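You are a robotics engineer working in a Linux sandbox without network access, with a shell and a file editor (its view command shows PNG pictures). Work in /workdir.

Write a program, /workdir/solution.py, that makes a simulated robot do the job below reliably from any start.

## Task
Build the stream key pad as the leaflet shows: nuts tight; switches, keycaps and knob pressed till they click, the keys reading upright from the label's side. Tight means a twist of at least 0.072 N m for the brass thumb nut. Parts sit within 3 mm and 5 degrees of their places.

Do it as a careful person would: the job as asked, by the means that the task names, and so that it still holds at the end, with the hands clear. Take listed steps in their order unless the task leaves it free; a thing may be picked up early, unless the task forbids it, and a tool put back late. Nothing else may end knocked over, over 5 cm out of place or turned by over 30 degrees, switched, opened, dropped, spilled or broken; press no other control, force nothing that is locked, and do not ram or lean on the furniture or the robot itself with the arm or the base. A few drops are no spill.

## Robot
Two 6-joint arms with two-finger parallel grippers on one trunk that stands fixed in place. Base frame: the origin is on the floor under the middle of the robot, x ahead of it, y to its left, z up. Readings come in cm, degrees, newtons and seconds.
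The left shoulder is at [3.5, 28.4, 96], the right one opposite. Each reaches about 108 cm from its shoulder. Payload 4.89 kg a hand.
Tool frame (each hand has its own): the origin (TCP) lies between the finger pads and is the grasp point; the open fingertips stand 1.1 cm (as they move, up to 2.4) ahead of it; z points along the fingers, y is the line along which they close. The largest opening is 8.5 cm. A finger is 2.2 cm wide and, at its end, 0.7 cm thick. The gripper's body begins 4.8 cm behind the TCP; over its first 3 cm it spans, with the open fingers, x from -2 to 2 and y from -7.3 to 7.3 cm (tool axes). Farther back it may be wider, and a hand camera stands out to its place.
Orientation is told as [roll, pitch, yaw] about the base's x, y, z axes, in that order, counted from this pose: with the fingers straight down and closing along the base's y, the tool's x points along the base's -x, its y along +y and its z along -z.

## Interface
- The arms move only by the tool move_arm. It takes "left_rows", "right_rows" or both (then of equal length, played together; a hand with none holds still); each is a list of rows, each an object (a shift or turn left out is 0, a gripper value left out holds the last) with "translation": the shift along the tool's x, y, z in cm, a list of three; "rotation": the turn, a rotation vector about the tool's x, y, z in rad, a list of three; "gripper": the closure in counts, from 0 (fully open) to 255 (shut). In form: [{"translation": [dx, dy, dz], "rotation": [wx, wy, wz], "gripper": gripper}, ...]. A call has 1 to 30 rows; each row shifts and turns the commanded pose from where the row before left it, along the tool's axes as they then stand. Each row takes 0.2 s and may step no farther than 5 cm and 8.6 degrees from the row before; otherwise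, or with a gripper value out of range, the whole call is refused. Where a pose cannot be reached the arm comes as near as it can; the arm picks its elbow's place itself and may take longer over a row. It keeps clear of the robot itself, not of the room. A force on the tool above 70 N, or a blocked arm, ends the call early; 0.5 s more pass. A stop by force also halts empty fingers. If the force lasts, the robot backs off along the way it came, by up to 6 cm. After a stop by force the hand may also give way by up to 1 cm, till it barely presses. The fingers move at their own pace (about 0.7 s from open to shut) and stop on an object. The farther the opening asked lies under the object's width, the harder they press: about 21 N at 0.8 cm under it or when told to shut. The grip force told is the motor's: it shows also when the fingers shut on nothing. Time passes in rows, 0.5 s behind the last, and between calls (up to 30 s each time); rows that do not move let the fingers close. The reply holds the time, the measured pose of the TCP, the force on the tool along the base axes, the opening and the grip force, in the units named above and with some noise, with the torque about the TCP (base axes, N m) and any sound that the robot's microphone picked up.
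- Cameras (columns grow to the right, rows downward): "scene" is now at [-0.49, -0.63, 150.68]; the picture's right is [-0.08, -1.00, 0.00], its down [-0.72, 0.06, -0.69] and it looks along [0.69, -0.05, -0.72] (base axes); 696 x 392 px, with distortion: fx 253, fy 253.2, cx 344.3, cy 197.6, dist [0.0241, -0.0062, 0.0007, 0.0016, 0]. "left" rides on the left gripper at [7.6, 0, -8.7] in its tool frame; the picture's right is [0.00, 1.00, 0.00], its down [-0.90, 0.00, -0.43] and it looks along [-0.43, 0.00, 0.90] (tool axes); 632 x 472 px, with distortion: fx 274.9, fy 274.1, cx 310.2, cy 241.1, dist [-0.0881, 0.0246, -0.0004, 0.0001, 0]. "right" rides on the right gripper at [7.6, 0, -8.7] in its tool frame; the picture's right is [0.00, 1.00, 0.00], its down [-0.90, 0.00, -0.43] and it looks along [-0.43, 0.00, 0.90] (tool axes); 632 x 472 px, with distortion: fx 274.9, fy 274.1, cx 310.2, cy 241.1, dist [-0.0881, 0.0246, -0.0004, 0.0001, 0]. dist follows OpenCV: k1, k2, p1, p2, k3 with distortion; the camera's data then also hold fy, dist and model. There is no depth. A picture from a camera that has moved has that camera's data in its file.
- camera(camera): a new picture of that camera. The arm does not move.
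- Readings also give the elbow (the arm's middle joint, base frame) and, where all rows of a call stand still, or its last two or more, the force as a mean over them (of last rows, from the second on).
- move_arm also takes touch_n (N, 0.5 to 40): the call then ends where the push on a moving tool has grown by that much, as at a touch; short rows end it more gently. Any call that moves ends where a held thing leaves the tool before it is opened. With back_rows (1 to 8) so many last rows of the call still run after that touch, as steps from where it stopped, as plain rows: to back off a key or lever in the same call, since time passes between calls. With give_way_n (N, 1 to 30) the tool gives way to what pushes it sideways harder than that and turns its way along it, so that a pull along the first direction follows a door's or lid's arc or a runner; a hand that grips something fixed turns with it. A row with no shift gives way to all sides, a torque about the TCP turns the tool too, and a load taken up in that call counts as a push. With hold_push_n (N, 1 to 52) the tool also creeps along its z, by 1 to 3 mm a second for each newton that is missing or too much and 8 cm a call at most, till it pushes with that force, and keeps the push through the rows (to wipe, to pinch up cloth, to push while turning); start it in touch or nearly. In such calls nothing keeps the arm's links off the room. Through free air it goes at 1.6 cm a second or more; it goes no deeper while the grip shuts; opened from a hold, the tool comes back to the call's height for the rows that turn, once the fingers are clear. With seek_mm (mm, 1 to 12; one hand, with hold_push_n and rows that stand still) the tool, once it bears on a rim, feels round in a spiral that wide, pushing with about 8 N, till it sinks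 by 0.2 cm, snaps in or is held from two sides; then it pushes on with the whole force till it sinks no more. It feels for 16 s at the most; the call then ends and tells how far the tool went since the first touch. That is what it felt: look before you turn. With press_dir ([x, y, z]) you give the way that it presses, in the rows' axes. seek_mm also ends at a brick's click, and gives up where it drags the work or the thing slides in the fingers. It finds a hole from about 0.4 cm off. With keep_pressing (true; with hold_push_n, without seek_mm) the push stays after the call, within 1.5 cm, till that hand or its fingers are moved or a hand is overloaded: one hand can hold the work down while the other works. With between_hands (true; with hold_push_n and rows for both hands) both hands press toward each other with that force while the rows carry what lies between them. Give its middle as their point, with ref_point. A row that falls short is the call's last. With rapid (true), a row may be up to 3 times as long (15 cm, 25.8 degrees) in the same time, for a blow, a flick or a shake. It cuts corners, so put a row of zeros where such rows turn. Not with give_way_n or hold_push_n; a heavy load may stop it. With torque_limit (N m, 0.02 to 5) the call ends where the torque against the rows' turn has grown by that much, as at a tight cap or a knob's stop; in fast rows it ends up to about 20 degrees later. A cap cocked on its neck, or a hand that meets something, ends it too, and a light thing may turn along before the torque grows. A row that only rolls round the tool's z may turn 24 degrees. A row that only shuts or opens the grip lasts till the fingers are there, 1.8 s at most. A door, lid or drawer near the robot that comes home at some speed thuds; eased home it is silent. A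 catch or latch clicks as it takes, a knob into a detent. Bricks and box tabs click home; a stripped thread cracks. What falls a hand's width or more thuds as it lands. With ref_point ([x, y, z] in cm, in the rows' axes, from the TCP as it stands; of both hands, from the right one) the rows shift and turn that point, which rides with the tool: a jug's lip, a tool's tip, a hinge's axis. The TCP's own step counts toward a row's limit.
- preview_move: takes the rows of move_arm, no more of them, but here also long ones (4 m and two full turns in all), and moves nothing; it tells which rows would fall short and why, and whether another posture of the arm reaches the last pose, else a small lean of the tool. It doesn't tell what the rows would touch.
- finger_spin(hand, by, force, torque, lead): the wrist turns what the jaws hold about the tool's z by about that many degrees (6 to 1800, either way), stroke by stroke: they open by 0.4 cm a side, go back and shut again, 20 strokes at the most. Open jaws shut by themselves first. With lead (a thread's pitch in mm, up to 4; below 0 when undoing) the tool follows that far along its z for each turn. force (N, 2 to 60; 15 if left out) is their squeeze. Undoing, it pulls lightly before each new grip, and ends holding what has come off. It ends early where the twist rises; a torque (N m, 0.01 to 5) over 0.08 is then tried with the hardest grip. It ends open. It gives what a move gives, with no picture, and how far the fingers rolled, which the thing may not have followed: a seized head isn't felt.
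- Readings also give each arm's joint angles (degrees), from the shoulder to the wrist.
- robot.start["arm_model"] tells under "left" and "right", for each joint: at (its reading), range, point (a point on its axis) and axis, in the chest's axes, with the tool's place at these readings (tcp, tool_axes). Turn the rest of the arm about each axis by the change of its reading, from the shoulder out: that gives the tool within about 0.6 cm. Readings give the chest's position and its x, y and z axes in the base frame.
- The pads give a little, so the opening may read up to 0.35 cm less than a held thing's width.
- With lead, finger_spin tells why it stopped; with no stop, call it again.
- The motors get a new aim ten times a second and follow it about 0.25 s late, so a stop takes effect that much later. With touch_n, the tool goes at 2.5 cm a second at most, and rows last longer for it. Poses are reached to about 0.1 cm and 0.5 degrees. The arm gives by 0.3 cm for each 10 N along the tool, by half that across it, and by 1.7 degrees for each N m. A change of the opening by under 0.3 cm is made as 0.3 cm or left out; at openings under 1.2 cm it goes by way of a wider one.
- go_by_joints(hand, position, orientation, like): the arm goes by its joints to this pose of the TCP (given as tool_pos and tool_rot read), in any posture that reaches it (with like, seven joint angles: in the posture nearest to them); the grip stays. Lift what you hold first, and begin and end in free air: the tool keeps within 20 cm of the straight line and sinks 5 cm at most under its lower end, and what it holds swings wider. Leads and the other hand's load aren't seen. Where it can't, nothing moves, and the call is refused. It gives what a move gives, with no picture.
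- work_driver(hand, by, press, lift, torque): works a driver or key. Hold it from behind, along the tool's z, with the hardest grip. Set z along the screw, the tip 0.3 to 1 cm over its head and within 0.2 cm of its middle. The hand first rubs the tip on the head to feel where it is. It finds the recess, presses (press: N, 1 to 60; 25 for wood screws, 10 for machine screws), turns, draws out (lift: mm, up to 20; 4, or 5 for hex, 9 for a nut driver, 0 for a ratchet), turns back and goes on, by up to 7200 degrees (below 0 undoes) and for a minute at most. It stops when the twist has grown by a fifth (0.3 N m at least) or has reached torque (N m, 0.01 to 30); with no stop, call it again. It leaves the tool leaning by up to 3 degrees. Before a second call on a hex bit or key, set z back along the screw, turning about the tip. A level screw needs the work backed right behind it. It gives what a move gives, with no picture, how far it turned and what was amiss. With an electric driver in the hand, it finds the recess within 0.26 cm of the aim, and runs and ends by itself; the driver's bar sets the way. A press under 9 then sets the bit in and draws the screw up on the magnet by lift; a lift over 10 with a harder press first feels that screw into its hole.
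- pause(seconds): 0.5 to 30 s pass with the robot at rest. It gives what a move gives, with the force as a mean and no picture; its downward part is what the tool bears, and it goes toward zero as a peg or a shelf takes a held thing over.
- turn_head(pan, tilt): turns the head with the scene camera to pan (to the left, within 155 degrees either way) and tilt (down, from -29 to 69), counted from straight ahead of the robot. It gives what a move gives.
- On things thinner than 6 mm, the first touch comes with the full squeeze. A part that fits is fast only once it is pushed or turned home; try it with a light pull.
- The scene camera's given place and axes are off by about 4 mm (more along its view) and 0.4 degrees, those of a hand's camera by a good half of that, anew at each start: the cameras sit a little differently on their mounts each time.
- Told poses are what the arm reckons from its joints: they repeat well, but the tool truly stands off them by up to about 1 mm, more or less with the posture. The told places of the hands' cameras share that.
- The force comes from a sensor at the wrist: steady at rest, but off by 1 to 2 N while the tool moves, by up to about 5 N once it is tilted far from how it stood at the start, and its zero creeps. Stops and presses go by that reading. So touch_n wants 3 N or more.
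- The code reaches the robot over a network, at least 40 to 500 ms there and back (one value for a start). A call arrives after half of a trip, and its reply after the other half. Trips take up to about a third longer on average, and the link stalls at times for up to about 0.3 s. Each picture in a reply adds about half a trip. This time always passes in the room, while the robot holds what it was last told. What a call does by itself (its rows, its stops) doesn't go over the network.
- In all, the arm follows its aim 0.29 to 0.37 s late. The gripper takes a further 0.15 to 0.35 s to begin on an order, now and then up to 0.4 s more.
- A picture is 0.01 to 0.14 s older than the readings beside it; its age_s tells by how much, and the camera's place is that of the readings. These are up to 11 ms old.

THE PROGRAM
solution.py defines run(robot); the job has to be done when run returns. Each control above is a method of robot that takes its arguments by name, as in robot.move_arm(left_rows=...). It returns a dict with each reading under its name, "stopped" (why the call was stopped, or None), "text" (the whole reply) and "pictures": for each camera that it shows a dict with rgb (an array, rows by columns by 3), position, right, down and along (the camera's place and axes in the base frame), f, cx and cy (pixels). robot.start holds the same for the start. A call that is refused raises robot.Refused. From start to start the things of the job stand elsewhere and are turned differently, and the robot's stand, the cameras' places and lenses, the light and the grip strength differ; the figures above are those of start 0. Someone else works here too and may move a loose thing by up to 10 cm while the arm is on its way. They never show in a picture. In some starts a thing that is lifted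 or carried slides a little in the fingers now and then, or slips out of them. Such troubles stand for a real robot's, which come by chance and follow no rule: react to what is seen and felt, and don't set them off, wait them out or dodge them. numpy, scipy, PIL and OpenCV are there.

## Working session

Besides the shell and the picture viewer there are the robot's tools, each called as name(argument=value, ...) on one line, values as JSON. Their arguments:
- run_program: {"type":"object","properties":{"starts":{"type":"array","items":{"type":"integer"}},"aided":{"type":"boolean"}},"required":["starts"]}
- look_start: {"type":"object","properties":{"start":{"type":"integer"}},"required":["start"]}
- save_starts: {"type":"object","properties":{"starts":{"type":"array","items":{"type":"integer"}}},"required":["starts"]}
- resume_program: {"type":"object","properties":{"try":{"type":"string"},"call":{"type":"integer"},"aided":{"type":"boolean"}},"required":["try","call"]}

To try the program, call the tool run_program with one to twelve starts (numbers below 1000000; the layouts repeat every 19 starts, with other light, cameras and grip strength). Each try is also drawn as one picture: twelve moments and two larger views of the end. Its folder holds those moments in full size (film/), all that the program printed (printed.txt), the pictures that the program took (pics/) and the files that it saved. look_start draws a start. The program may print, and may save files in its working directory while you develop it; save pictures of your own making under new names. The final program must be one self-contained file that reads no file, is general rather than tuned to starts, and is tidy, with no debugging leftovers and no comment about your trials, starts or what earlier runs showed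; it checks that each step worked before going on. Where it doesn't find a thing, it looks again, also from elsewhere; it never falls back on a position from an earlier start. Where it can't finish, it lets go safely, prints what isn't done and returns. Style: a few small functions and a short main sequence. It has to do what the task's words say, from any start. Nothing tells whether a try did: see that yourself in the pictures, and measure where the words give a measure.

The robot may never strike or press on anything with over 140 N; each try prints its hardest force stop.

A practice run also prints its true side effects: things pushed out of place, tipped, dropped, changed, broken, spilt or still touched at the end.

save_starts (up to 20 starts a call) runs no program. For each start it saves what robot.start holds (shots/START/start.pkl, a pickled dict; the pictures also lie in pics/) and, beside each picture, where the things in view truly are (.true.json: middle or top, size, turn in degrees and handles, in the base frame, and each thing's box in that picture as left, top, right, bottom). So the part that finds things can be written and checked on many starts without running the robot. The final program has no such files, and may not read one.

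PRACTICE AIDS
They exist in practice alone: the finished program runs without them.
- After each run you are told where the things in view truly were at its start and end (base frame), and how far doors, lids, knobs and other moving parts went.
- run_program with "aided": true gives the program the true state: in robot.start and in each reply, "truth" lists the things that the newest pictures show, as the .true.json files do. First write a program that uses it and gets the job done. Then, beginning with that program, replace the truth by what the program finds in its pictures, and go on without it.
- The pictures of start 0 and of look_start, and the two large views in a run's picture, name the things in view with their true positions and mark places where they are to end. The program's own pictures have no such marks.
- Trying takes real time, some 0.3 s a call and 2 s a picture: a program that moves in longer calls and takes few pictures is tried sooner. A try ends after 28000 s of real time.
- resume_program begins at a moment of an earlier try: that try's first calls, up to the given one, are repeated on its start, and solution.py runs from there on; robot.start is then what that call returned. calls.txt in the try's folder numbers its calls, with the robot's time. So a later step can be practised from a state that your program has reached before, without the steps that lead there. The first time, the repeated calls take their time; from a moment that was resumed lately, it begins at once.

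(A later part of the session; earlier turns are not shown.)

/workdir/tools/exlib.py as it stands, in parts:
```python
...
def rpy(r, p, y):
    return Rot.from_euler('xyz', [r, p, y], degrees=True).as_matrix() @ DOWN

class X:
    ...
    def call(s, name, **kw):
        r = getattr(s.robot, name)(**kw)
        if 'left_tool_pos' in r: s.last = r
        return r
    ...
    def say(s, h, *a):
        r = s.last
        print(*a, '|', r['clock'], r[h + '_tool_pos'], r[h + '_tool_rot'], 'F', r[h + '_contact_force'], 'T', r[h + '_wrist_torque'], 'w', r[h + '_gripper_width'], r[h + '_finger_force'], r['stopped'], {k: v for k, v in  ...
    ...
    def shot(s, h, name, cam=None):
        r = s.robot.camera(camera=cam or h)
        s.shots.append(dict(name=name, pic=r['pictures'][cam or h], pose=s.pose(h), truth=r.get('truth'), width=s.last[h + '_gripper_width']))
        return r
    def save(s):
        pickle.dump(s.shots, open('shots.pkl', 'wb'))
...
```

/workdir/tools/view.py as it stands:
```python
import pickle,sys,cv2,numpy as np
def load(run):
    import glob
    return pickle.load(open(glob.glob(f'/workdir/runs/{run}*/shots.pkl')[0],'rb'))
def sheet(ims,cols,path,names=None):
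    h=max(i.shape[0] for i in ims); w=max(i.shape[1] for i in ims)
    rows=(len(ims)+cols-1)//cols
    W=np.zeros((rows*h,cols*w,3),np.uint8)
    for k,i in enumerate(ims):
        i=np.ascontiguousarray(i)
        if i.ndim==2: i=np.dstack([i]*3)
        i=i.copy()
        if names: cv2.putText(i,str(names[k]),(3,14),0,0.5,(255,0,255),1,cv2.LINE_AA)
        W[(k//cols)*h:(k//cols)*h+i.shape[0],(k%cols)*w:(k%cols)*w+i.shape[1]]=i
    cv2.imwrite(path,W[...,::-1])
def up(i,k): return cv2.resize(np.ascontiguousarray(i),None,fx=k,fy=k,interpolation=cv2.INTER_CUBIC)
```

```bash
cd /workdir; ls -la --time-style=full-iso runs/003_start0/pics | awk '{print $7,$9}' | grep png | sed -n '1,6p;30,40p'; cat > tools/ba.py <<'E'
import sys; sys.path.insert(0,'/workdir/tools')
from view import *
from scipy.spatial.transform import Rotation as Rot
from scipy.optimize import least_squares
class V:
    def __init__(s,p,d=np.zeros(6)):
        s.rgb=p['rgb']; s.K=np.array([[p['f'],0,p['cx']],[0,p['fy'],p['cy']],[0,0,1]]); s.dist=np.array(p['dist'],float)
        u,_,vt=np.linalg.svd(np.array([p['right'],p['down'],p['along']]).T); s.R0=u@vt; s.p0=np.array(p['position'],float); s.set(d)
    def set(s,d):
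        s.R=s.R0@Rot.from_rotvec(d[3:6]).as_matrix(); s.p=s.p0+s.R0@d[:3]
    def proj(s,X):
        X=np.asarray(X,float); c=(X-s.p)@s.R; x=c[...,0]/c[...,2]; y=c[...,1]/c[...,2]; r=x*x+y*y
        k1,k2,p1,p2,k3=s.dist; f=1+r*(k1+r*k2)
        return np.stack([s.K[0,0]*(x*f+2*p1*x*y+p2*(r+2*x*x))+s.K[0,2], s.K[1,1]*(y*f+p1*(r+2*y*y)+2*p2*x*y)+s.K[1,2]],-1)
    def ray(s,uv):
        n=cv2.undistortPointsIter(np.asarray(uv,float).reshape(-1,1,2),s.K,s.dist,None,None,(3,30,1e-9)).reshape(-1,2)
        return np.c_[n,np.ones(len(n))]@s.R.T
    def plane(s,uv,z):
        d=s.ray(uv); return s.p+d*((z-s.p[2])/d[:,2])[:,None]
    def ortho(s,c,half,res,z,yaw=0):
        a=np.arange(-half[0],half[0],res); b=np.arange(-half[1],half[1],res)
        A,B=np.meshgrid(a,b); cs,sn=np.cos(np.radians(yaw)),np.sin(np.radians(yaw))
        P=np.stack([c[0]+A*cs+B*sn,c[1]+A*sn-B*cs,np.full_like(A,z)],-1)
        uv=s.proj(P).astype(np.float32)
        return cv2.remap(s.rgb,uv[...,0],uv[...,1],cv2.INTER_CUBIC),uv
def matches(vs,c,z,half=14,res=0.05):
    sift=cv2.SIFT_create(contrastThreshold=0.02); F=[]
    for v in vs:
        im,uv=v.ortho(c,(half,half),res,z)
        m=((uv[...,0]>8)&(uv[...,0]<624)&(uv[...,1]>8)&(uv[...,1]<275)).astype(np.uint8)
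        k,d=sift.detectAndCompute(cv2.cvtColor(im,cv2.COLOR_RGB2GRAY),m)
        keep=[i for i,q in enumerate(k) if q.size<14]
        pts=np.array([k[i].pt for i in keep])-0.25; d=d[keep]
        P=np.c_[c[0]-half+pts[:,0]*res,c[1]+half-pts[:,1]*res,np.full(len(pts),z)]
        F.append((P,v.proj(P),d))
    M=[]
    for i in range(len(vs)):
        for j in range(i):
            D=np.linalg.norm(F[i][2][:,None]-F[j][2][None],axis=2); G=np.linalg.norm(F[i][0][:,None]-F[j][0][None],axis=2)
            D[G>1.5]=1e9; b=D.argmin(1)
            for a,bb in enumerate(b):
                if D[a,bb]<200 and D[:,bb].argmin()==a: M.append((i,j,*F[i][1][a],*F[j][1][bb]))
    return np.unique(np.array(M),axis=0)
def solve(vs,M):
    I,J=M[:,0].astype(int),M[:,1].astype(int)
    for v in vs: v.set(np.zeros(6))
    def loc(idx,uv): 
        o=np.zeros((len(idx),3))
        for k,v in enumerate(vs):
            m=idx==k
            if m.any(): o[m]=v.ray(uv[m])@v.R
        return o
    a,b=loc(I,M[:,2:4]),loc(J,M[:,4:6])
    def res(d):
        for v in vs: v.set(d)
        R=np.array([v.R for v in vs]); p=np.array([v.p for v in vs])
        A=np.einsum('nij,nj->ni',R[I],a); B=np.einsum('nij,nj->ni',R[J],b); n=np.cross(A,B); n/=np.linalg.norm(n,axis=1)[:,None]
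        return np.r_[((p[I]-p[J])*n).sum(1)/0.02, d[:3]/0.5, d[3:]/0.01]
    r=least_squares(res,np.zeros(6),loss='cauchy',x_scale=[1,1,1,.03,.03,.03])
    e=res(r.x)[:-6]*0.02
    return r.x,np.median(np.abs(e)),np.sqrt(np.diag(np.linalg.inv(r.jac.T@r.jac)))
if __name__=='__main__':
    np.set_printoptions(precision=3,suppress=True)
    S={s['name']:s for s in load('003')}
    for pre,c,z in (('cal',(72,-5),73.),('lcal',(74,20),73.8)):
        N=[n for n in S if n.startswith(pre)]
        vs=[V(S[n]['pic']) for n in N]; M=matches(vs,c,z); print(len(M))
        d,e,sd=solve(vs,M); print(d[:3],np.degrees(d[3:]),e,sd[:3],np.degrees(sd[3:]))
        Rm=S[N[0]]['pose'][1].T@vs[0].R0; print('tool',Rm@d[:3]); 
    print(Rm, S[N[0]]['pose'][1].T@(vs[0].p0-S[N[0]]['pose'][0]))
    print(np.mean([s['pose'][1].T@(V(s['pic']).p0-s['pose'][0]) for s in S.values()],0),np.std([s['pose'][1].T@(V(s['pic']).p0-s['pose'][0]) for s in S.values()],0))
    np.set_printoptions(precision=5)
    print(np.mean([s['pose'][1].T@(V(s['pic']).R0) for s in S.values()],0))
E
python3 tools/ba.py
```

```text
00:00:00.000000000 000_left.png
00:00:00.000000000 000_right.png
00:00:00.000000000 000_scene.png
00:00:00.000000000 012_right.png
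00:00:00.000000000 017_right.png
00:00:00.000000000 022_right.png
00:00:00.000000000 156_right.png
00:00:00.000000000 167_left.png
00:00:00.000000000 172_left.png
00:00:00.000000000 176_left.png
00:00:00.000000000 181_left.png
00:00:00.000000000 185_left.png
00:00:00.000000000 190_left.png
00:00:00.000000000 193_left.png
1867
[ 0.05   2.843 10.545] [-3.303 -2.344 -6.067] 0.021021894912740167 [0.007 0.017 0.053] [0.521 0.334 0.625]
tool [-7.107  0.048  8.292]
567
[-0.013 -2.117 21.943] [-50.101   0.165 -48.329] 0.009123055085345827 [0.005 0.611 1.301] [2.378 0.632 6.01 ]
tool [-7.554 -0.011 20.71 ]
[[-0.001 -0.902 -0.431]
 [ 1.    -0.001 -0.   ]
 [-0.001 -0.431  0.902]] [ 7.55   0.068 -8.724]
[ 7.616  0.047 -8.763] [0.06  0.059 0.036]
[[-0.00034 -0.9028  -0.43006]
 [ 1.      -0.00023 -0.00033]
 [ 0.0002  -0.43006  0.9028 ]]
```

```bash
cd /workdir; python3 - <<'E'
s=open('tools/ba.py').read()
s=s.replace("return np.r_[((p[I]-p[J])*n).sum(1)/0.02,","return np.r_[((p[I]-p[J])*n).sum(1)/0.02*15/np.linalg.norm(np.cross(p[I]-p[J],B/np.linalg.norm(B,axis=1)[:,None]),axis=1)*np.linalg.norm(np.cross(A,B),axis=1)/np.linalg.norm(A,axis=1)/np.linalg.norm(B,axis=1),")
s=s[:s.index("    print(Rm, S")]
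s+='''    for h in ('left','right'):
        T=[s for s in S.values() if (s['name'].startswith('lcal') or s['name'] in('side_plate','side_pcb'))==(h=='left')]
        o=np.array([s['pose'][1].T@(V(s['pic']).p0-s['pose'][0]) for s in T]); print(h,o.mean(0),o.std(0))
        o=np.array([Rot.from_matrix(s['pose'][1].T@(V(s['pic']).R0)).as_rotvec(degrees=True) for s in T]); print(h,o.mean(0),o.std(0))
    for h in ('left','right'):
      for k in range(6):
        st=pickle.load(open(f'/workdir/shots/{k}/start.pkl','rb')); R=Rot.from_euler('xyz',st[h+'_tool_rot'],degrees=True).as_matrix()@np.diag([-1,1,-1.])
        v=V(st['pictures'][h]); print(h,k,R.T@(v.p0-st[h+'_tool_pos']),Rot.from_matrix(R.T@v.R0).as_rotvec(degrees=True),v.K[0,0],v.K[0,2],v.K[1,2],v.dist[:2],v.rgb.shape)
'''
open('tools/ba.py','w').write(s)
E
python3 tools/ba.py
```

```text
1867
[ 0.104 -0.423 -1.498] [-0.105  0.284 -0.041] 0.011129398916417375 [0.01  0.109 0.403] [0.025 0.02  0.019]
tool [ 1.027  0.105 -1.169]
567
[ 1.287 -2.267  3.044] [-0.554 -3.716  8.152] 0.00893490445429297 [0.373 0.38  0.896] [0.176 1.01  2.017]
tool [0.73  1.29  3.723]
left [ 7.57  -0.01  -8.703] [0.028 0.034 0.016]
left [-19.959 -20.019  88.397] [0.055 0.02  0.023]
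right [ 7.628  0.061 -8.778] [0.061 0.056 0.019]
right [-19.965 -19.98   88.398] [0.032 0.032 0.032]
left 0 [ 7.54  -0.033 -8.7  ] [-19.976 -20.031  88.388] 274.9 310.2 241.1 [-0.088  0.025] (472, 632, 3)
left 1 [ 7.58  0.02 -8.71] [-20.026 -19.938  88.279] 274.9 310.2 241.1 [-0.088  0.025] (472, 632, 3)
left 2 [ 7.545 -0.06  -8.713] [-19.874 -19.958  88.414] 274.9 310.2 241.1 [-0.088  0.025] (472, 632, 3)
left 3 [ 7.535 -0.023 -8.697] [-19.965 -19.899  88.37 ] 274.9 310.2 241.1 [-0.088  0.025] (472, 632, 3)
left 4 [ 7.53  -0.053 -8.71 ] [-19.993 -19.963  88.275] 274.9 310.2 241.1 [-0.088  0.025] (472, 632, 3)
left 5 [ 7.565 -0.07  -8.737] [-20.017 -19.928  88.503] 274.9 310.2 241.1 [-0.088  0.025] (472, 632, 3)
right 0 [ 7.63  0.1  -8.8 ] [-19.928 -19.964  88.454] 274.9 310.2 241.1 [-0.088  0.025] (472, 632, 3)
right 1 [ 7.55  -0.093 -8.8  ] [-20.003 -19.986  88.287] 274.9 310.2 241.1 [-0.088  0.025] (472, 632, 3)
right 2 [ 7.62   0.157 -8.82 ] [-19.874 -20.006  88.323] 274.9 310.2 241.1 [-0.088  0.025] (472, 632, 3)
right 3 [ 7.66  0.   -8.76] [-19.94  -19.87   88.434] 274.9 310.2 241.1 [-0.088  0.025] (472, 632, 3)
right 4 [ 7.7    0.057 -8.82 ] [-20.008 -19.908  88.319] 274.9 310.2 241.1 [-0.088  0.025] (472, 632, 3)
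right 5 [ 7.67  0.14 -8.83] [-19.918 -19.991  88.547] 274.9 310.2 241.1 [-0.088  0.025] (472, 632, 3)
```

```bash
cd /workdir; cat > scratch/t1.py <<'E'
import sys; sys.path.insert(0,'/workdir/tools')
from ba import *
np.set_printoptions(precision=3,suppress=True,linewidth=150)
S={s['name']:s for s in load('003')}
for n,s in S.items():
    v=V(s['pic']); p,R=s['pose']
    if n[0]=='g' and n not in('g0','g255') or n in ('side_rkey','side_knob','side_base'): continue
    print(n.ljust(11),p,v.p0-p-R@[7.6,0,-8.7],R.T@(v.p0-p)-[7.6,0,-8.7])
N=[n for n in S if n.startswith('cal')]+['side_nut','side_rsw','side_stud','g0']
vs=[V(S[n]['pic']) for n in N]; M=matches(vs,(72,-8),73,16); print(len(M))
d,e,sd=solve(vs,M); print(d[:3],np.degrees(d[3:]),e,sd[:3],np.degrees(sd[3:]))
E
python3 scratch/t1.py
```

```text
cal-150     [72.01 -5.04 84.04] [-0.094  0.063  0.073] [-0.049 -0.102 -0.073]
cal-100     [72.01 -5.05 84.01] [-0.088  0.052  0.077] [ 0.036 -0.096 -0.077]
cal-50      [72.01 -4.98 83.98] [-0.054  0.066  0.087] [ 0.085  0.001 -0.087]
cal0        [71.99 -4.99 83.94] [-0.025  0.084  0.117] [ 0.026  0.083 -0.117]
cal50       [71.98 -4.93 84.  ] [-0.066  0.119  0.097] [-0.048  0.127 -0.097]
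cal100      [71.99 -5.04 84.  ] [-0.1    0.122  0.097] [-0.137  0.077 -0.097]
cal150      [72.03 -5.   84.08] [-0.13   0.111  0.084] [-0.168 -0.031 -0.084]
calp0_20    [72.   -5.   84.03] [-0.034  0.102  0.065] [ 0.054  0.103 -0.05 ]
calp0_-25   [72.01 -4.98 84.03] [-0.033  0.095  0.099] [-0.011  0.095 -0.104]
calp25_0    [72.   -5.01 83.94] [-0.057  0.051  0.095] [ 0.058  0.086 -0.064]
calp-25_0   [72.08 -4.97 84.09] [-0.06   0.08   0.082] [ 0.06   0.038 -0.108]
side_nut    [77.32 -8.36 83.91] [-0.04   0.099  0.087] [ 0.077  0.078 -0.083]
side_rsw    [76.42 -9.78 83.37] [-0.046  0.081  0.038] [ 0.055  0.078 -0.032]
side_stud   [ 74.2  -10.44  82.63] [-0.067  0.108  0.079] [ 0.081  0.112 -0.059]
g0          [ 76.12 -22.02  76.86] [-0.065  0.08   0.107] [ 0.066  0.08  -0.107]
g255        [ 75.94 -22.02  77.01] [-0.06   0.067  0.087] [ 0.059  0.067 -0.087]
lcal-120    [73.97 20.   82.04] [ 0.035 -0.077  0.024] [-0.05   0.068 -0.024]
lcal-60     [74.07 20.   81.99] [ 0.021 -0.058  0.027] [-0.061 -0.011 -0.026]
lcal0       [73.91 20.   82.  ] [ 0.04  -0.037 -0.023] [-0.04  -0.036  0.024]
lcal60      [73.98 20.   82.04] [ 0.038 -0.027 -0.003] [ 0.005 -0.046  0.003]
lcal120     [73.99 20.01 82.05] [ 0.022 -0.012  0.007] [ 0.021 -0.012 -0.007]
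side_plate  [69.02 20.05 78.95] [ 0.03  -0.015  0.03 ] [-0.042 -0.015  0.004]
side_pcb    [78.01 15.98 79.01] [ 0.03  -0.015  0.03 ] [-0.042 -0.016  0.004]
3632
[0.108 0.024 0.196] [-0.149  0.238 -0.04 ] 0.010415451374910529 [0.006 0.007 0.006] [0.017 0.013 0.012]
```

```bash
cd /workdir; cat > scratch/ex3.py <<'E'

def run(robot):
    import time
    t0 = time.time(); print(t0)
    x = X(robot)
    T = robot.start['truth']
    def get(n): return [t for t in T if t['name'] == n]
    base = get('stream pad base')[0]
    def go(h, p, R, step=4.5):
        rows = x.rows(h, np.array(p, float), R, step) + [{}] * 1
        for i in range(0, len(rows), 30): r = x.call('move_arm', **{h + '_rows': rows[i:i + 30]})
        x.say(h, 'go', np.round(p, 2))
    def side(h, n, p, yaw, pitch=-52, z=78, ahead=1.5):
        R = rpy(0, pitch, yaw)
        f = np.array([np.cos(np.radians(yaw)), np.sin(np.radians(yaw)), 0])
        go(h, np.array([p[0], p[1], z]) + f * ahead, R); x.shot(h, n)
    go('left', [55, 40, 100], rpy(0, 0, 0))
    if base['yaw'] == -17:
        go('right', [70, -15, 84], rpy(0, 0, 0))
        for i in range(6):
            x.call('move_arm', right_rows=[dict(translation=[0, 0.02, 0])]); x.say('right', 'tiny')
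        for i in range(4):
            x.call('move_arm', right_rows=[dict(translation=[1, 1, 1]), dict(translation=[-1, -1, -1])]); x.say('right', 'zero')
        x.call('move_arm', right_rows=[dict(translation=[0, 0.1, 0])]); x.say('right', '0.1')
        x.call('move_arm', right_rows=[dict(translation=[0, -0.1, 0])]); x.say('right', '-0.1')
        for n, p, yaw in (('rsw', (73.2, -16.2), 43), ('rsw2', (73.2, -16.2), -2), ('nut', (83.4, -11.8), 0), ('knob', (81.2, -23.7), 0), ('bkey', (67.5, -25), 54), ('base', (79.5, -3.5), 73), ('stud', (72.3, -1.3), 28)):
            side('right', n, p, yaw)
    elif base['yaw'] == -101:
        go('right', [70, -5, 84], rpy(0, 0, 0))
        for yaw in (-90, -30, 30, 90): side('right', f'sw{yaw}', (58.7, 0.3), yaw, -10, 77.5, 2)
        go('right', [75, 0, 84], rpy(0, 0, 0))
        go('right', [60, -30, 90], rpy(0, 0, 0))
        go('left', [80, 10, 84], rpy(0, 0, 0))
        for yaw in (-80, -30, 20): side('left', f'nut{yaw}', (90.7, 8.2), yaw, -25, 77.5, 0)
    else:
        go('right', [60, -18, 84], rpy(0, 0, 0))
        for yaw in (-90, -30, 30, 90, 150): side('right', f'sw{yaw}', (57.5, -18.1), yaw, -10, 77.5, 2)
    print(time.time() - t0)
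    x.save()
E
cat tools/exlib.py scratch/ex3.py > solution.py
```

```text
(no output)
```

run_program(starts=[0,2,15], aided=true)

```text
start 0: the program ran to its end; ended at 39 s after 28 calls; force stops 0; side effects: none; picture: runs/004_start0/film.png
truly, at the start (base frame, cm): stream pad base middle [79.5, -3.5, 74.2], turned -17.0 degrees; pink foam sheet middle [84.2, 20.1, 73.7], turned -90.0 degrees; green circuit board middle [76.2, 20.0, 74.4], turned -90.0 degrees; silver switch plate middle [68.2, 20.0, 73.7], turned -90.0 degrees; brass thumb nut middle [83.4, -11.8, 73.3], turned -76.0 degrees; brass thumb nut middle [99.4, -25.8, 72.6], turned -15.0 degrees; red pad switch middle [73.2, -16.2, 73.5], turned 133.0 degrees; red pad keycap middle [64.9, 4.1, 73.2], turned 56.0 degrees; blue pad switch middle [68.1, -35.2, 72.8], turned 147.0 degrees; blue pad keycap middle [67.5, -25.0, 73.2], turned 54.0 degrees; yellow pad switch middle [62.6, -9.5, 73.5], turned 128.0 degrees; yellow pad keycap middle [69.1, -11.5, 73.2], turned 38.0 degrees; black volume knob middle [81.2, -23.7, 73.5], turned -9.0 degrees; key pad kit board middle [74.8, -0.5, 72.7], turned -90.0 degrees
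truly, at the end (base frame, cm): stream pad base middle [79.5, -3.5, 74.2], turned -17.0 degrees; pink foam sheet middle [84.2, 20.1, 73.7], turned -90.0 degrees; green circuit board middle [76.2, 20.0, 74.4], turned -90.0 degrees; silver switch plate middle [68.2, 20.0, 73.7], turned -90.0 degrees; brass thumb nut middle [83.4, -11.8, 73.3], turned -76.0 degrees; red pad switch middle [73.2, -16.2, 73.5], turned 133.0 degrees; red pad keycap middle [64.9, 4.1, 73.2], turned 56.0 degrees; blue pad keycap middle [67.5, -25.0, 73.2], turned 54.0 degrees; yellow pad switch middle [62.6, -9.5, 73.5], turned 128.0 degrees; yellow pad keycap middle [69.1, -11.5, 73.2], turned 38.0 degrees; black volume knob middle [81.2, -23.7, 73.5], turned -9.0 degrees; key pad kit board middle [74.8, -0.5, 72.7], turned -90.0 degrees; leaflet middle [110.4, 4.2, 85.3], turned -101.0 degrees
-0.1, -0.1, -0.1] F [0.1, -0.1, -0.4] T [0.02, 0.0, -0.01] w 8.52 0.0 None {}
go [ 70 -15  84] | 4.6 [69.94, -15.01, 84.03] [0.0, 0.1, 0.0] F [-0.3, -0.2, 0.0] T [0.03, -0.03, -0.01] w 8.52 0.0 None {}
tiny | 5.7 [69.95, -15.01, 84.02] [0.0, 0.0, 0.0] F [-0.4, -0.3, -0.4] T [0.03, -0.05, -0.01] w 8.52 0.0 None {}
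tiny | 6.8 [69.95, -15.01, 84.02] [0.0, 0.0, 0.0] F [-0.5, 0.1, -0.5] T [-0.02, -0.06, -0.01] w 8.52 0.0 None {}
tiny | 7.9 [69.95, -15.01, 84.02] [0.0, 0.0, 0.0] F [-0.5, -0.1, -0.5] T [0.01, -0.07, -0.01] w 8.52 0.1 None {}
tiny | 9.0 [69.95, -14.9, 84.04] [0.0, 0.0, 0.0] F [-0.6, -0.4, -0.1] T [0.06, -0.08, -0.01] w 8.52 0.0 None {}
tiny | 10.2 [69.95, -14.9, 84.04] [0.0, 0.0, 0.0] F [-0.6, -0.1, -0.1] T [0.02, -0.08, -0.01] w 8.52 0.0 None {}
tiny | 11.4 [69.95, -14.9, 84.04] [0.0, 0.0, 0.0] F [-0.5, -0.4, -0.3] T [0.06, -0.06, -0.01] w 8.52 0.0 None {}
zero | 12.7 [69.92, -14.87, 84.05] [0.1, 0.0, 0.0] F [-0.1, 0.4, 0.1] T [-0.06, 0.01, -0.01] w 8.52 0.1 None {}
zero | 14.1 [69.96, -14.9, 84.01] [0.1, 0.0, 0.0] F [-0.6, 0.5, -0.6] T [-0.08, -0.07, -0.02] w 8.52 0.0 None {}
zero | 15.3 [70.0, -14.89, 84.09] [0.1, 0.0, 0.0] F [-0.4, 0.1, -0.4] T [-0.01, -0.04, -0.03] w 8.52 0.0 None {}
zero | 16.7 [69.99, -14.87, 84.09] [0.1, 0.0, 0.0] F [-0.4, -0.4, -1.0] T [0.04, -0.05, -0.02] w 8.52 0.0 None {}
0.1 | 17.9 [69.98, -14.77, 84.08] [0.0, 0.0, 0.0] F [-0.1, -0.2, -0.9] T [0.01, 0.0, 0.0] w 8.52 0.2 None {}
-0.1 | 19.1 [69.97, -14.88, 84.08] [0.0, 0.0, 0.0] F [-0.2, -0.6, -0.3] T [0.09, -0.02, -0.01] w 8.52 0.0 None {}
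go [ 74.3  -15.18  78.  ] | 22.0 [74.28, -15.09, 77.92] [-0.2, -52.1, 43.2] F [1.5, 1.0, 0.1] T [-0.1, 0.17, -0.06] w 8.52 0.0 None {}
go [ 74.7  -16.25  78.  ] | 24.8 [74.72, -16.3, 77.96] [0.4, -51.8, -2.5] F [1.4, 0.2, 1.3] T [-0.01, 0.25, -0.08] w 8.52 0.1 None {}
go [ 84.9 -11.8  78. ] | 26.9 [84.91, -11.81, 78.09] [-0.2, -51.8, 0.3] F [1.1, 0.4, 0.8] T [-0.04, 0.18, -0.11] w 8.52 0.0 None {}
go [ 82.7 -23.7  78. ] | 29.2 [82.68, -23.71, 77.98] [-0.1, -52.1, 0.3] F [1.3, 1.0, 1.1] T [-0.08, 0.25, -0.16] w 8.52 0.0 None {}
go [ 68.38 -23.79  78.  ] | 32.4 [68.4, -23.7, 77.93] [-0.5, -52.1, 54.2] F [2.4, 0.3, -0.8] T [0.05, 0.21, 0.09] w 8.52 0.0 None {}
go [79.94 -2.07 78.  ] | 35.1 [79.88, -2.02, 78.04] [0.4, -52.1, 72.7] F [1.4, 0.2, -1.5] T [0.14, 0.12, 0.03] w 8.52 0.1 None {}
go [73.62 -0.6  78.  ] | 37.9 [73.67, -0.65, 77.92] [-0.1, -52.1, 28.1] F [1.8, 0.2, 0.4] T [-0.03, 0.22, -0.01] w 8.52 0.0 None {}
76.08730125427246

start 2: the program ran to its end; ended at 42 s after 19 calls; force stops 0; side effects: none; picture: runs/004_start2/film.png
truly, at the start (base frame, cm): stream pad base middle [78.1, 4.5, 74.2], turned -101.0 degrees; pink foam sheet middle [84.5, 29.5, 73.7], turned -90.0 degrees; green circuit board middle [76.5, 29.5, 74.4], turned -90.0 degrees; silver switch plate middle [68.5, 29.5, 73.7], turned -90.0 degrees; brass thumb nut middle [90.7, 8.2, 72.9], turned 2.0 degrees; brass thumb nut middle [85.4, -6.7, 73.3], turned -111.0 degrees; red pad switch middle [58.7, 0.3, 72.7], turned -90.0 degrees; red pad keycap middle [70.1, -8.8, 73.2], turned 115.0 degrees; blue pad switch middle [62.7, -6.7, 73.5], turned 137.0 degrees; blue pad keycap middle [66.1, 8.2, 73.2], turned -177.0 degrees; yellow pad switch middle [66.7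, -14.5, 73.5], turned -125.0 degrees; yellow pad keycap middle [68.6, 11.9, 73.2], turned 100.0 degrees; black volume knob middle [94.1, -4.7, 72.8], turned 48.0 degrees; orange t-shirt middle [95.8, 56.8, 74.8], its own corners (two of the hem, then the upper outer ends) [[84.8, 61.5, 72.2], [96.2, 51.1, 72.1], [94.1, 53.0, 73.7], [92.0, 64.9, 72.1]], the middle of its top edge [102.6, 54.6, 72.6], 21% lying open; key pad kit board middle [75.0, 9.0, 72.7], turned -90.0 degrees
truly, at the end (base frame, cm): stream pad base middle [78.1, 4.5, 74.2], turned -101.0 degrees; pink foam sheet middle [84.5, 29.5, 73.7], turned -90.0 degrees; brass thumb nut middle [90.7, 8.2, 72.9], turned 2.0 degrees; red pad switch middle [58.7, 0.3, 72.7], turned -90.0 degrees; red pad keycap middle [70.1, -8.8, 73.2], turned 115.0 degrees; blue pad switch middle [62.7, -6.7, 73.5], turned 137.0 degrees; blue pad keycap middle [66.1, 8.2, 73.2], turned -177.0 degrees; yellow pad switch middle [66.7, -14.5, 73.5], turned -125.0 degrees; yellow pad keycap middle [68.6, 11.9, 73.2], turned 100.0 degrees; black volume knob middle [94.1, -4.7, 72.8], turned 48.0 degrees; key pad kit board middle [75.0, 9.0, 72.7], turned -90.0 degrees; leaflet middle [111.3, -2.7, 85.3], turned -81.0 degrees; folded purple t-shirt middle [97.0, -38.2, 75.1], turned -89.0 degrees; folded purple t-shirt middle [96.4, -37.6, 73.0], turned -91.0 degrees
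1798119932.641807
go [ 55  40 100] | 1.7 [55.02, 40.06, 100.0] [0.0, -0.1, 0.0] F [-0.1, -0.2, 0.4] T [0.04, -0.02, 0.01] w 8.53 0.0 None {}
go [70 -5 84] | 4.3 [69.99, -4.99, 84.0] [-0.1, 0.0, -0.1] F [-0.1, -0.5, 0.4] T [0.07, -0.01, 0.0] w 8.53 0.1 None {}
go [58.7 -1.7 77.5] | 8.0 [58.71, -1.75, 77.42] [-0.2, -10.1, -89.7] F [0.0, 0.3, 0.6] T [-0.01, 0.0, 0.02] w 8.53 0.1 None {}
go [60.43 -0.7  77.5 ] | 11.7 [60.44, -0.7, 77.57] [0.0, -10.1, -30.2] F [-0.5, -0.7, -0.2] T [0.09, -0.08, 0.03] w 8.53 0.0 None {}
go [60.43  1.3  77.5 ] | 15.3 [60.39, 1.34, 77.52] [0.3, -10.1, 30.1] F [-0.8, -0.3, 0.2] T [0.05, -0.11, 0.0] w 8.53 0.1 None {}
go [58.7  2.3 77.5] | 19.1 [58.74, 2.25, 77.49] [-0.1, -10.1, 90.1] F [0.2, 0.1, 0.6] T [-0.02, 0.04, 0.01] w 8.53 0.0 None {}
go [75  0 84] | 23.6 [74.93, 0.03, 84.0] [-0.4, -0.1, -0.2] F [-0.6, 0.3, 0.3] T [-0.04, -0.06, -0.01] w 8.53 0.0 None {}
go [ 60 -30  90] | 26.6 [60.05, -30.06, 89.99] [0.1, -0.1, -0.1] F [0.2, 0.4, 0.4] T [-0.05, 0.04, 0.01] w 8.53 0.2 None {}
go [80 10 84] | 29.9 [79.9, 10.03, 83.92] [0.0, 0.0, -0.1] F [-0.1, 0.3, -0.7] T [-0.05, -0.02, 0.0] w 8.53 0.1 None {}
go [90.7  8.2 77.5] | 33.5 [90.73, 8.24, 77.49] [0.1, -25.1, -79.7] F [-1.1, 1.9, -1.0] T [-0.3, -0.14, 0.05] w 8.53 0.1 None {}
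go [90.7  8.2 77.5] | 37.3 [90.73, 8.18, 77.57] [-0.3, -24.7, -29.9] F [0.5, 1.0, 0.2] T [-0.09, 0.09, -0.08] w 8.53 0.0 None {}
go [90.7  8.2 77.5] | 40.8 [90.65, 8.21, 77.42] [0.3, -25.2, 19.9] F [0.8, 0.3, 0.3] T [0.0, 0.11, -0.05] w 8.53 0.0 None {}
78.18974566459656

start 15: the program ran to its end; ended at 19 s after 12 calls; force stops 0; side effects: none; picture: runs/004_start15/film.png
truly, at the start (base frame, cm): stream pad base middle [78.1, 5.6, 74.2], turned 157.0 degrees; pink foam sheet middle [85.0, 24.2, 73.7], turned -91.0 degrees; green circuit board middle [77.0, 24.3, 74.4], turned -91.0 degrees; silver switch plate middle [69.0, 24.4, 73.7], turned -91.0 degrees; brass thumb nut middle [84.6, -20.0, 73.3], turned -70.0 degrees; brass thumb nut middle [89.4, -17.7, 73.3], turned 7.0 degrees; red pad switch middle [57.5, -18.1, 72.7], turned -98.0 degrees; red pad keycap middle [61.3, -13.5, 73.2], turned 123.0 degrees; blue pad switch middle [65.5, -8.1, 73.5], turned 1.0 degrees; blue pad keycap middle [76.2, -26.1, 73.2], turned 5.0 degrees; yellow pad switch middle [67.9, -25.8, 73.5], turned 173.0 degrees; yellow pad keycap middle [60.4, -6.4, 73.2], turned -34.0 degrees; black volume knob middle [89.7, -13.0, 73.5], turned 120.0 degrees; key pad kit board middle [75.2, 3.8, 72.7], turned -91.0 degrees
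truly, at the end (base frame, cm): stream pad base middle [78.1, 5.6, 74.2], turned 157.0 degrees; pink foam sheet middle [85.0, 24.2, 73.7], turned -91.0 degrees; green circuit board middle [77.0, 24.3, 74.4], turned -91.0 degrees; silver switch plate middle [69.0, 24.4, 73.7], turned -91.0 degrees; brass thumb nut middle [84.6, -20.0, 73.3], turned -70.0 degrees; brass thumb nut middle [89.4, -17.7, 73.3], turned 7.0 degrees; red pad switch middle [57.5, -18.1, 72.7], turned -98.0 degrees; red pad keycap middle [61.3, -13.5, 73.2], turned 123.0 degrees; blue pad switch middle [65.5, -8.1, 73.5], turned 1.0 degrees; blue pad keycap middle [76.2, -26.1, 73.2], turned 5.0 degrees; yellow pad keycap middle [60.4, -6.4, 73.2], turned -34.0 degrees; black volume knob middle [89.7, -13.0, 73.5], turned 120.0 degrees; key pad kit board middle [75.2, 3.8, 72.7], turned -91.0 degrees
1798119932.6366801
go [ 55  40 100] | 2.0 [54.95, 40.0, 100.06] [-0.1, 0.0, 0.0] F [0.4, -0.5, -0.1] T [0.07, 0.07, -0.01] w 8.52 0.0 None {}
go [ 60 -18  84] | 4.0 [59.99, -18.03, 83.99] [0.0, 0.0, 0.0] F [-0.2, -0.5, 1.4] T [0.05, -0.04, 0.02] w 8.52 0.1 None {}
go [ 57.5 -20.1  77.5] | 7.4 [57.53, -20.11, 77.49] [-0.1, -10.1, -90.0] F [-0.3, 0.0, 0.2] T [-0.01, -0.05, 0.01] w 8.52 0.1 None {}
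go [ 59.23 -19.1   77.5 ] | 10.3 [59.25, -19.04, 77.54] [0.2, -9.8, -30.1] F [-0.9, -0.3, 0.6] T [0.03, -0.12, 0.02] w 8.52 0.1 None {}
go [ 59.23 -17.1   77.5 ] | 13.3 [59.24, -17.15, 77.48] [-0.1, -9.9, 30.0] F [-0.2, -0.5, 0.1] T [0.05, -0.03, 0.01] w 8.52 0.0 None {}
go [ 57.5 -16.1  77.5] | 16.2 [57.46, -16.08, 77.48] [-0.1, -9.9, 90.4] F [0.3, 0.2, 0.1] T [-0.04, 0.05, 0.0] w 8.52 0.0 None {}
go [ 55.77 -17.1   77.5 ] | 19.1 [55.73, -17.06, 77.45] [-0.4, -9.9, 150.0] F [0.4, 0.5, 0.5] T [-0.1, 0.06, 0.03] w 8.52 0.1 None {}
39.90469193458557
```

```bash
cd /workdir; ls runs; for r in runs/00[4-9]*; do head -1 $r/printed.txt; tail -1 $r/printed.txt; done; grep -E 'tiny|zero|0.1 \||go' runs/*4_start0/printed.txt | cut -c1-80
```

```text
002_start0
003_start0
004_start0
004_start15
004_start2
1798119936.3576913
76.08730125427246
1798119932.6366801
39.90469193458557
1798119932.641807
78.18974566459656
go [ 55  40 100] | 2.0 [54.93, 40.02, 100.02] [-0.1, -0.1, -0.1] F [0.1, -0.1, -
go [ 70 -15  84] | 4.6 [69.94, -15.01, 84.03] [0.0, 0.1, 0.0] F [-0.3, -0.2, 0.0
tiny | 5.7 [69.95, -15.01, 84.02] [0.0, 0.0, 0.0] F [-0.4, -0.3, -0.4] T [0.03, 
tiny | 6.8 [69.95, -15.01, 84.02] [0.0, 0.0, 0.0] F [-0.5, 0.1, -0.5] T [-0.02, 
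tiny | 7.9 [69.95, -15.01, 84.02] [0.0, 0.0, 0.0] F [-0.5, -0.1, -0.5] T [0.01, 
tiny | 9.0 [69.95, -14.9, 84.04] [0.0, 0.0, 0.0] F [-0.6, -0.4, -0.1] T [0.06, -
tiny | 10.2 [69.95, -14.9, 84.04] [0.0, 0.0, 0.0] F [-0.6, -0.1, -0.1] T [0.02, 
tiny | 11.4 [69.95, -14.9, 84.04] [0.0, 0.0, 0.0] F [-0.5, -0.4, -0.3] T [0.06, 
zero | 12.7 [69.92, -14.87, 84.05] [0.1, 0.0, 0.0] F [-0.1, 0.4, 0.1] T [-0.06, 
zero | 14.1 [69.96, -14.9, 84.01] [0.1, 0.0, 0.0] F [-0.6, 0.5, -0.6] T [-0.08, 
zero | 15.3 [70.0, -14.89, 84.09] [0.1, 0.0, 0.0] F [-0.4, 0.1, -0.4] T [-0.01, 
zero | 16.7 [69.99, -14.87, 84.09] [0.1, 0.0, 0.0] F [-0.4, -0.4, -1.0] T [0.04,
0.1 | 17.9 [69.98, -14.77, 84.08] [0.0, 0.0, 0.0] F [-0.1, -0.2, -0.9] T [0.01, 
-0.1 | 19.1 [69.97, -14.88, 84.08] [0.0, 0.0, 0.0] F [-0.2, -0.6, -0.3] T [0.09,
go [ 74.3  -15.18  78.  ] | 22.0 [74.28, -15.09, 77.92] [-0.2, -52.1, 43.2] F [1
go [ 74.7  -16.25  78.  ] | 24.8 [74.72, -16.3, 77.96] [0.4, -51.8, -2.5] F [1.4
go [ 84.9 -11.8  78. ] | 26.9 [84.91, -11.81, 78.09] [-0.2, -51.8, 0.3] F [1.1, 
go [ 82.7 -23.7  78. ] | 29.2 [82.68, -23.71, 77.98] [-0.1, -52.1, 0.3] F [1.3, 
go [ 68.38 -23.79  78.  ] | 32.4 [68.4, -23.7, 77.93] [-0.5, -52.1, 54.2] F [2.4
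go [79.94 -2.07 78.  ] | 35.1 [79.88, -2.02, 78.04] [0.4, -52.1, 72.7] F [1.4, 0
go [73.62 -0.6  78.  ] | 37.9 [73.67, -0.65, 77.92] [-0.1, -52.1, 28.1] F [1.8, 
```

```bash
cd /workdir; python3 - <<'E'
import sys; sys.path.insert(0,'tools')
from ba import *
ims=[];N=[]
P=dict(rsw=(73.2,-16.2,73.5),rsw2=(73.2,-16.2,73.5),nut=(83.4,-11.8,73.3),knob=(81.2,-23.7,73.5),bkey=(67.5,-25,73.2),stud=(72.3,-1.3,74.3))
def crop(s,p,h=40):
    v=V(s['pic']); u=v.proj(p).astype(int); return up(v.rgb[u[1]-h:u[1]+h,u[0]-h:u[0]+h][::-1,::-1],4.7)
for s in load('004_start0'):
    if s['name'] in P: ims.append(crop(s,P[s['name']]));N.append(s['name'])
    else: b=s
for s in load('004_start2'):
    ims.append(crop(s,(58.7,.3,72.7) if s['name'][0]=='s' else (90.7,8.2,72.9)));N.append(s['name'])
for s in load('004_start15'):
    ims.append(crop(s,(57.5,-18.1,72.7)));N.append(s['name'])
ims.append(up(b['pic']['rgb'][120:240,240:380][::-1,::-1],2.6));N.append('base')
sheet(ims,5,'scratch/a.png',N)
E
```

```text
(no output)
```

View /workdir/scratch/a.png

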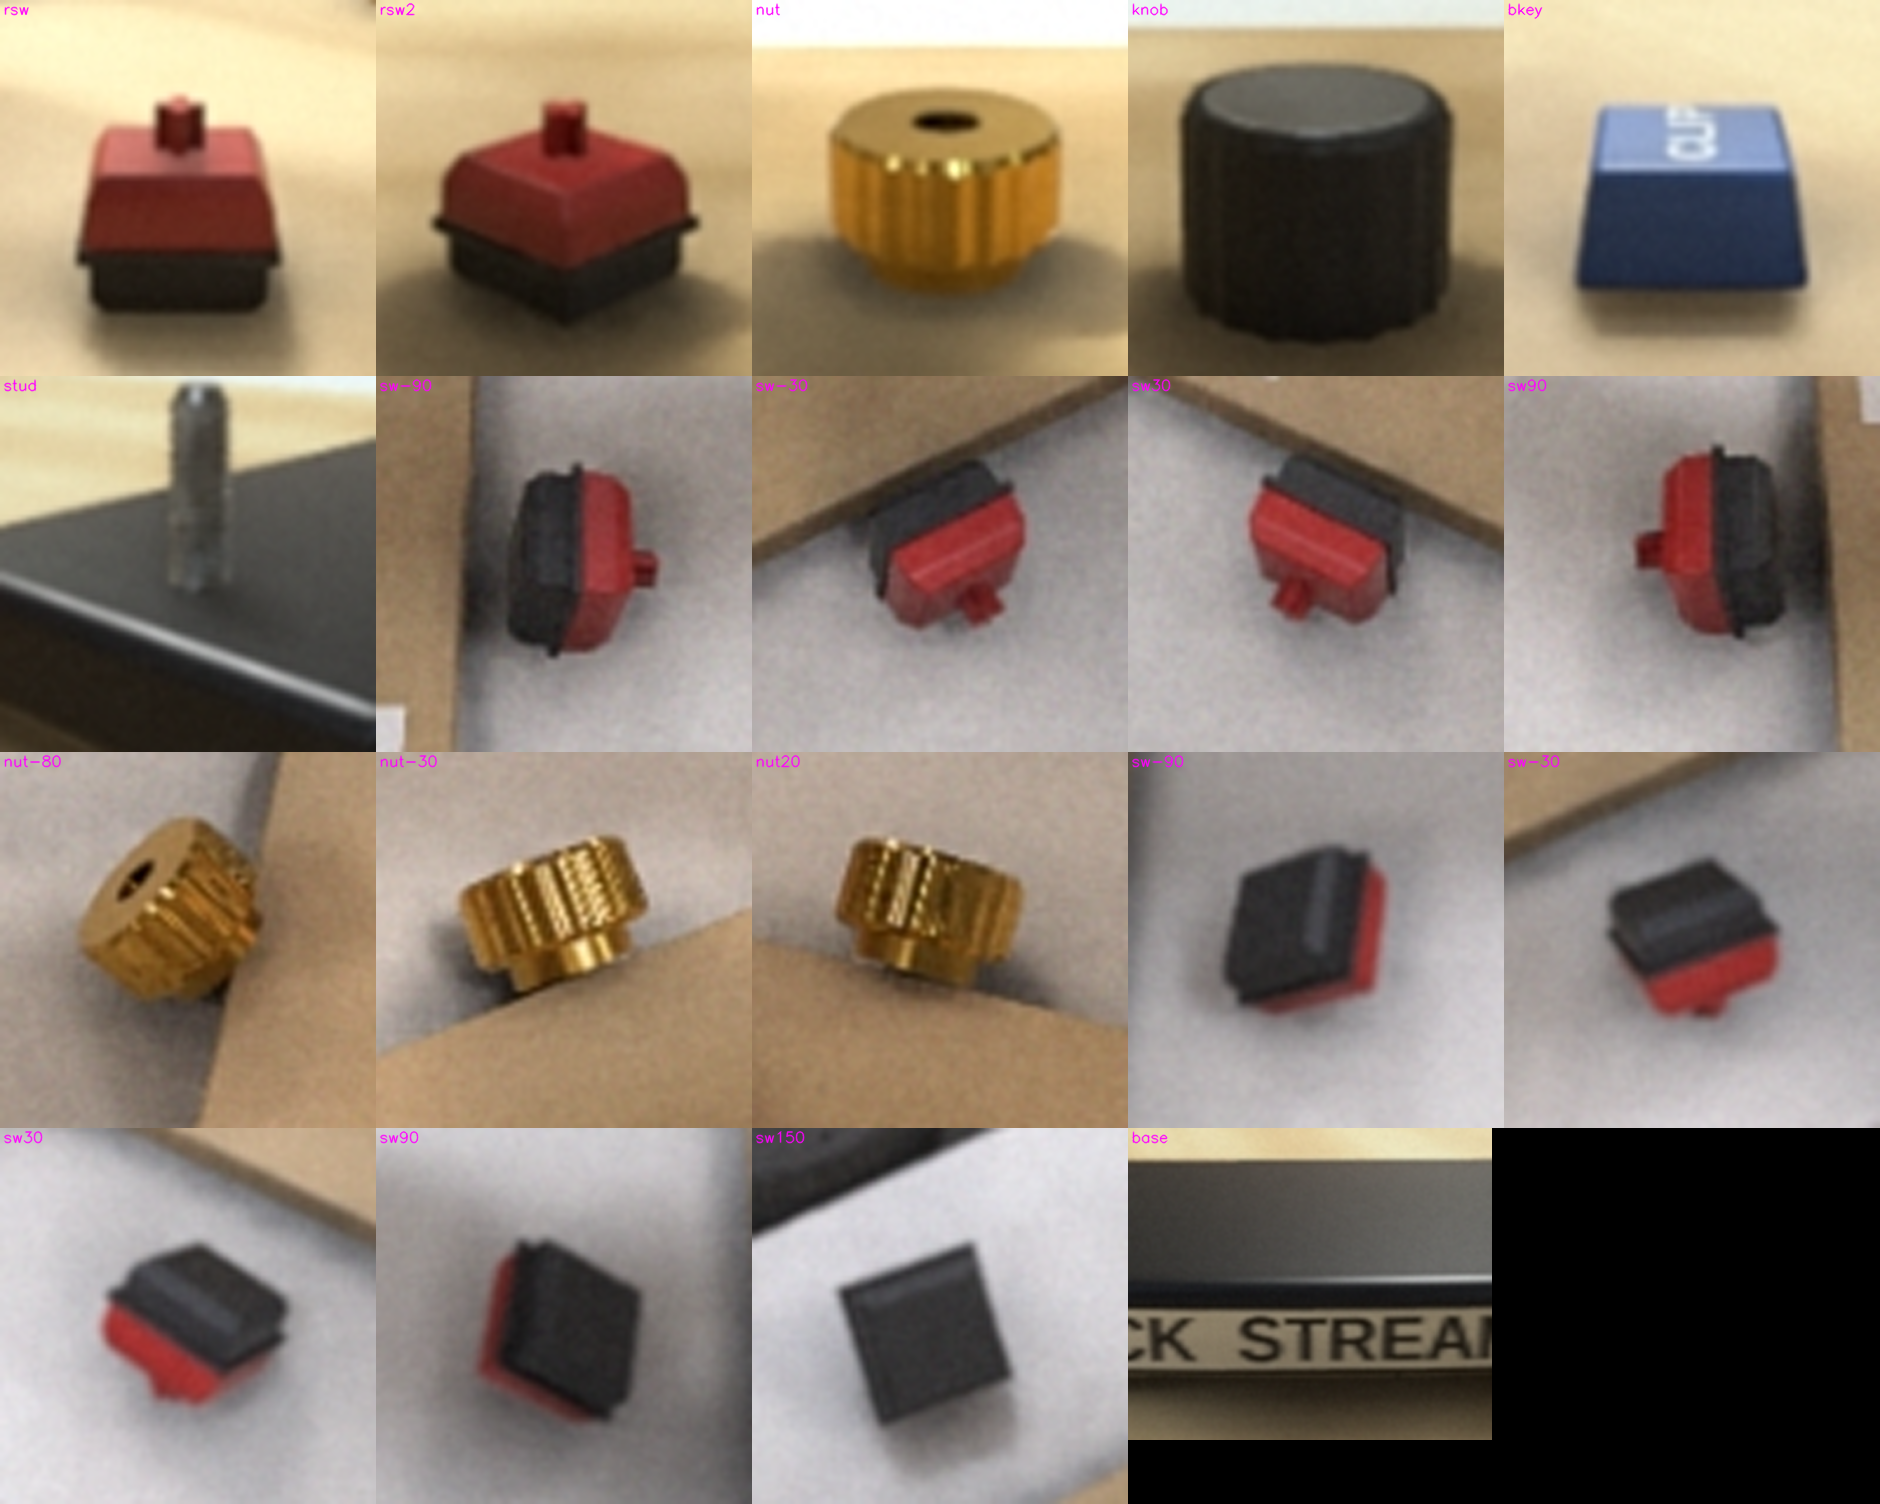

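```bash
cd /workdir; cat > scratch/t2.py <<'E'
import sys; sys.path.insert(0,'/workdir/tools')
from ba import *
np.set_printoptions(precision=3,suppress=True,linewidth=150)
S={s['name']:s for s in load('003')}; S2={s['name']:s for s in load('002')}
vs=[V(S[n]['pic']) for n in S if n.startswith('lcal')]+[V(S2[n]['pic']) for n in ('plate','pcb','foam')]+[V(S[n]['pic']) for n in ('side_plate',)]
M=matches(vs,(75,20),73.8,13); print(len(M))
d,e,sd=solve(vs,M); print(d[:3],np.degrees(d[3:]),e,sd[:3],np.degrees(sd[3:]))
np.save('scratch/dL0.npy',d); np.save('scratch/dR0.npy',np.r_[0.108,0.024,0.196,np.radians([-0.149,0.238,-0.04])])
def grid(im,half,res):
    im=im.copy()
    for a in np.arange(-np.floor(half[0]),half[0]):
        x=int(round((a+half[0])/res)); im[::6,x]=(255,0,255)
    for a in np.arange(-np.floor(half[1]),half[1]):
        x=int(round((a+half[1])/res)); im[x,::6]=(255,0,255)
    return im
ims=[]
for n,c,z in (('plate',(68.2,20),73.98),('pcb',(76.2,20),73.66),('foam',(84.2,20.1),73.9)):
    v=V(S2[n]['pic'],d); ims.append(grid(v.ortho(c,(9.5,3),0.0125,z,-90)[0],(9.5,3),0.0125))
sheet(ims,1,'scratch/a.png')
E
python3 scratch/t2.py
```

```text
1178
[-0.012 -1.809  3.207] [-0.164  0.152 -0.026] 0.01146548482653168 [0.014 0.172 0.362] [0.042 0.041 0.034]
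```

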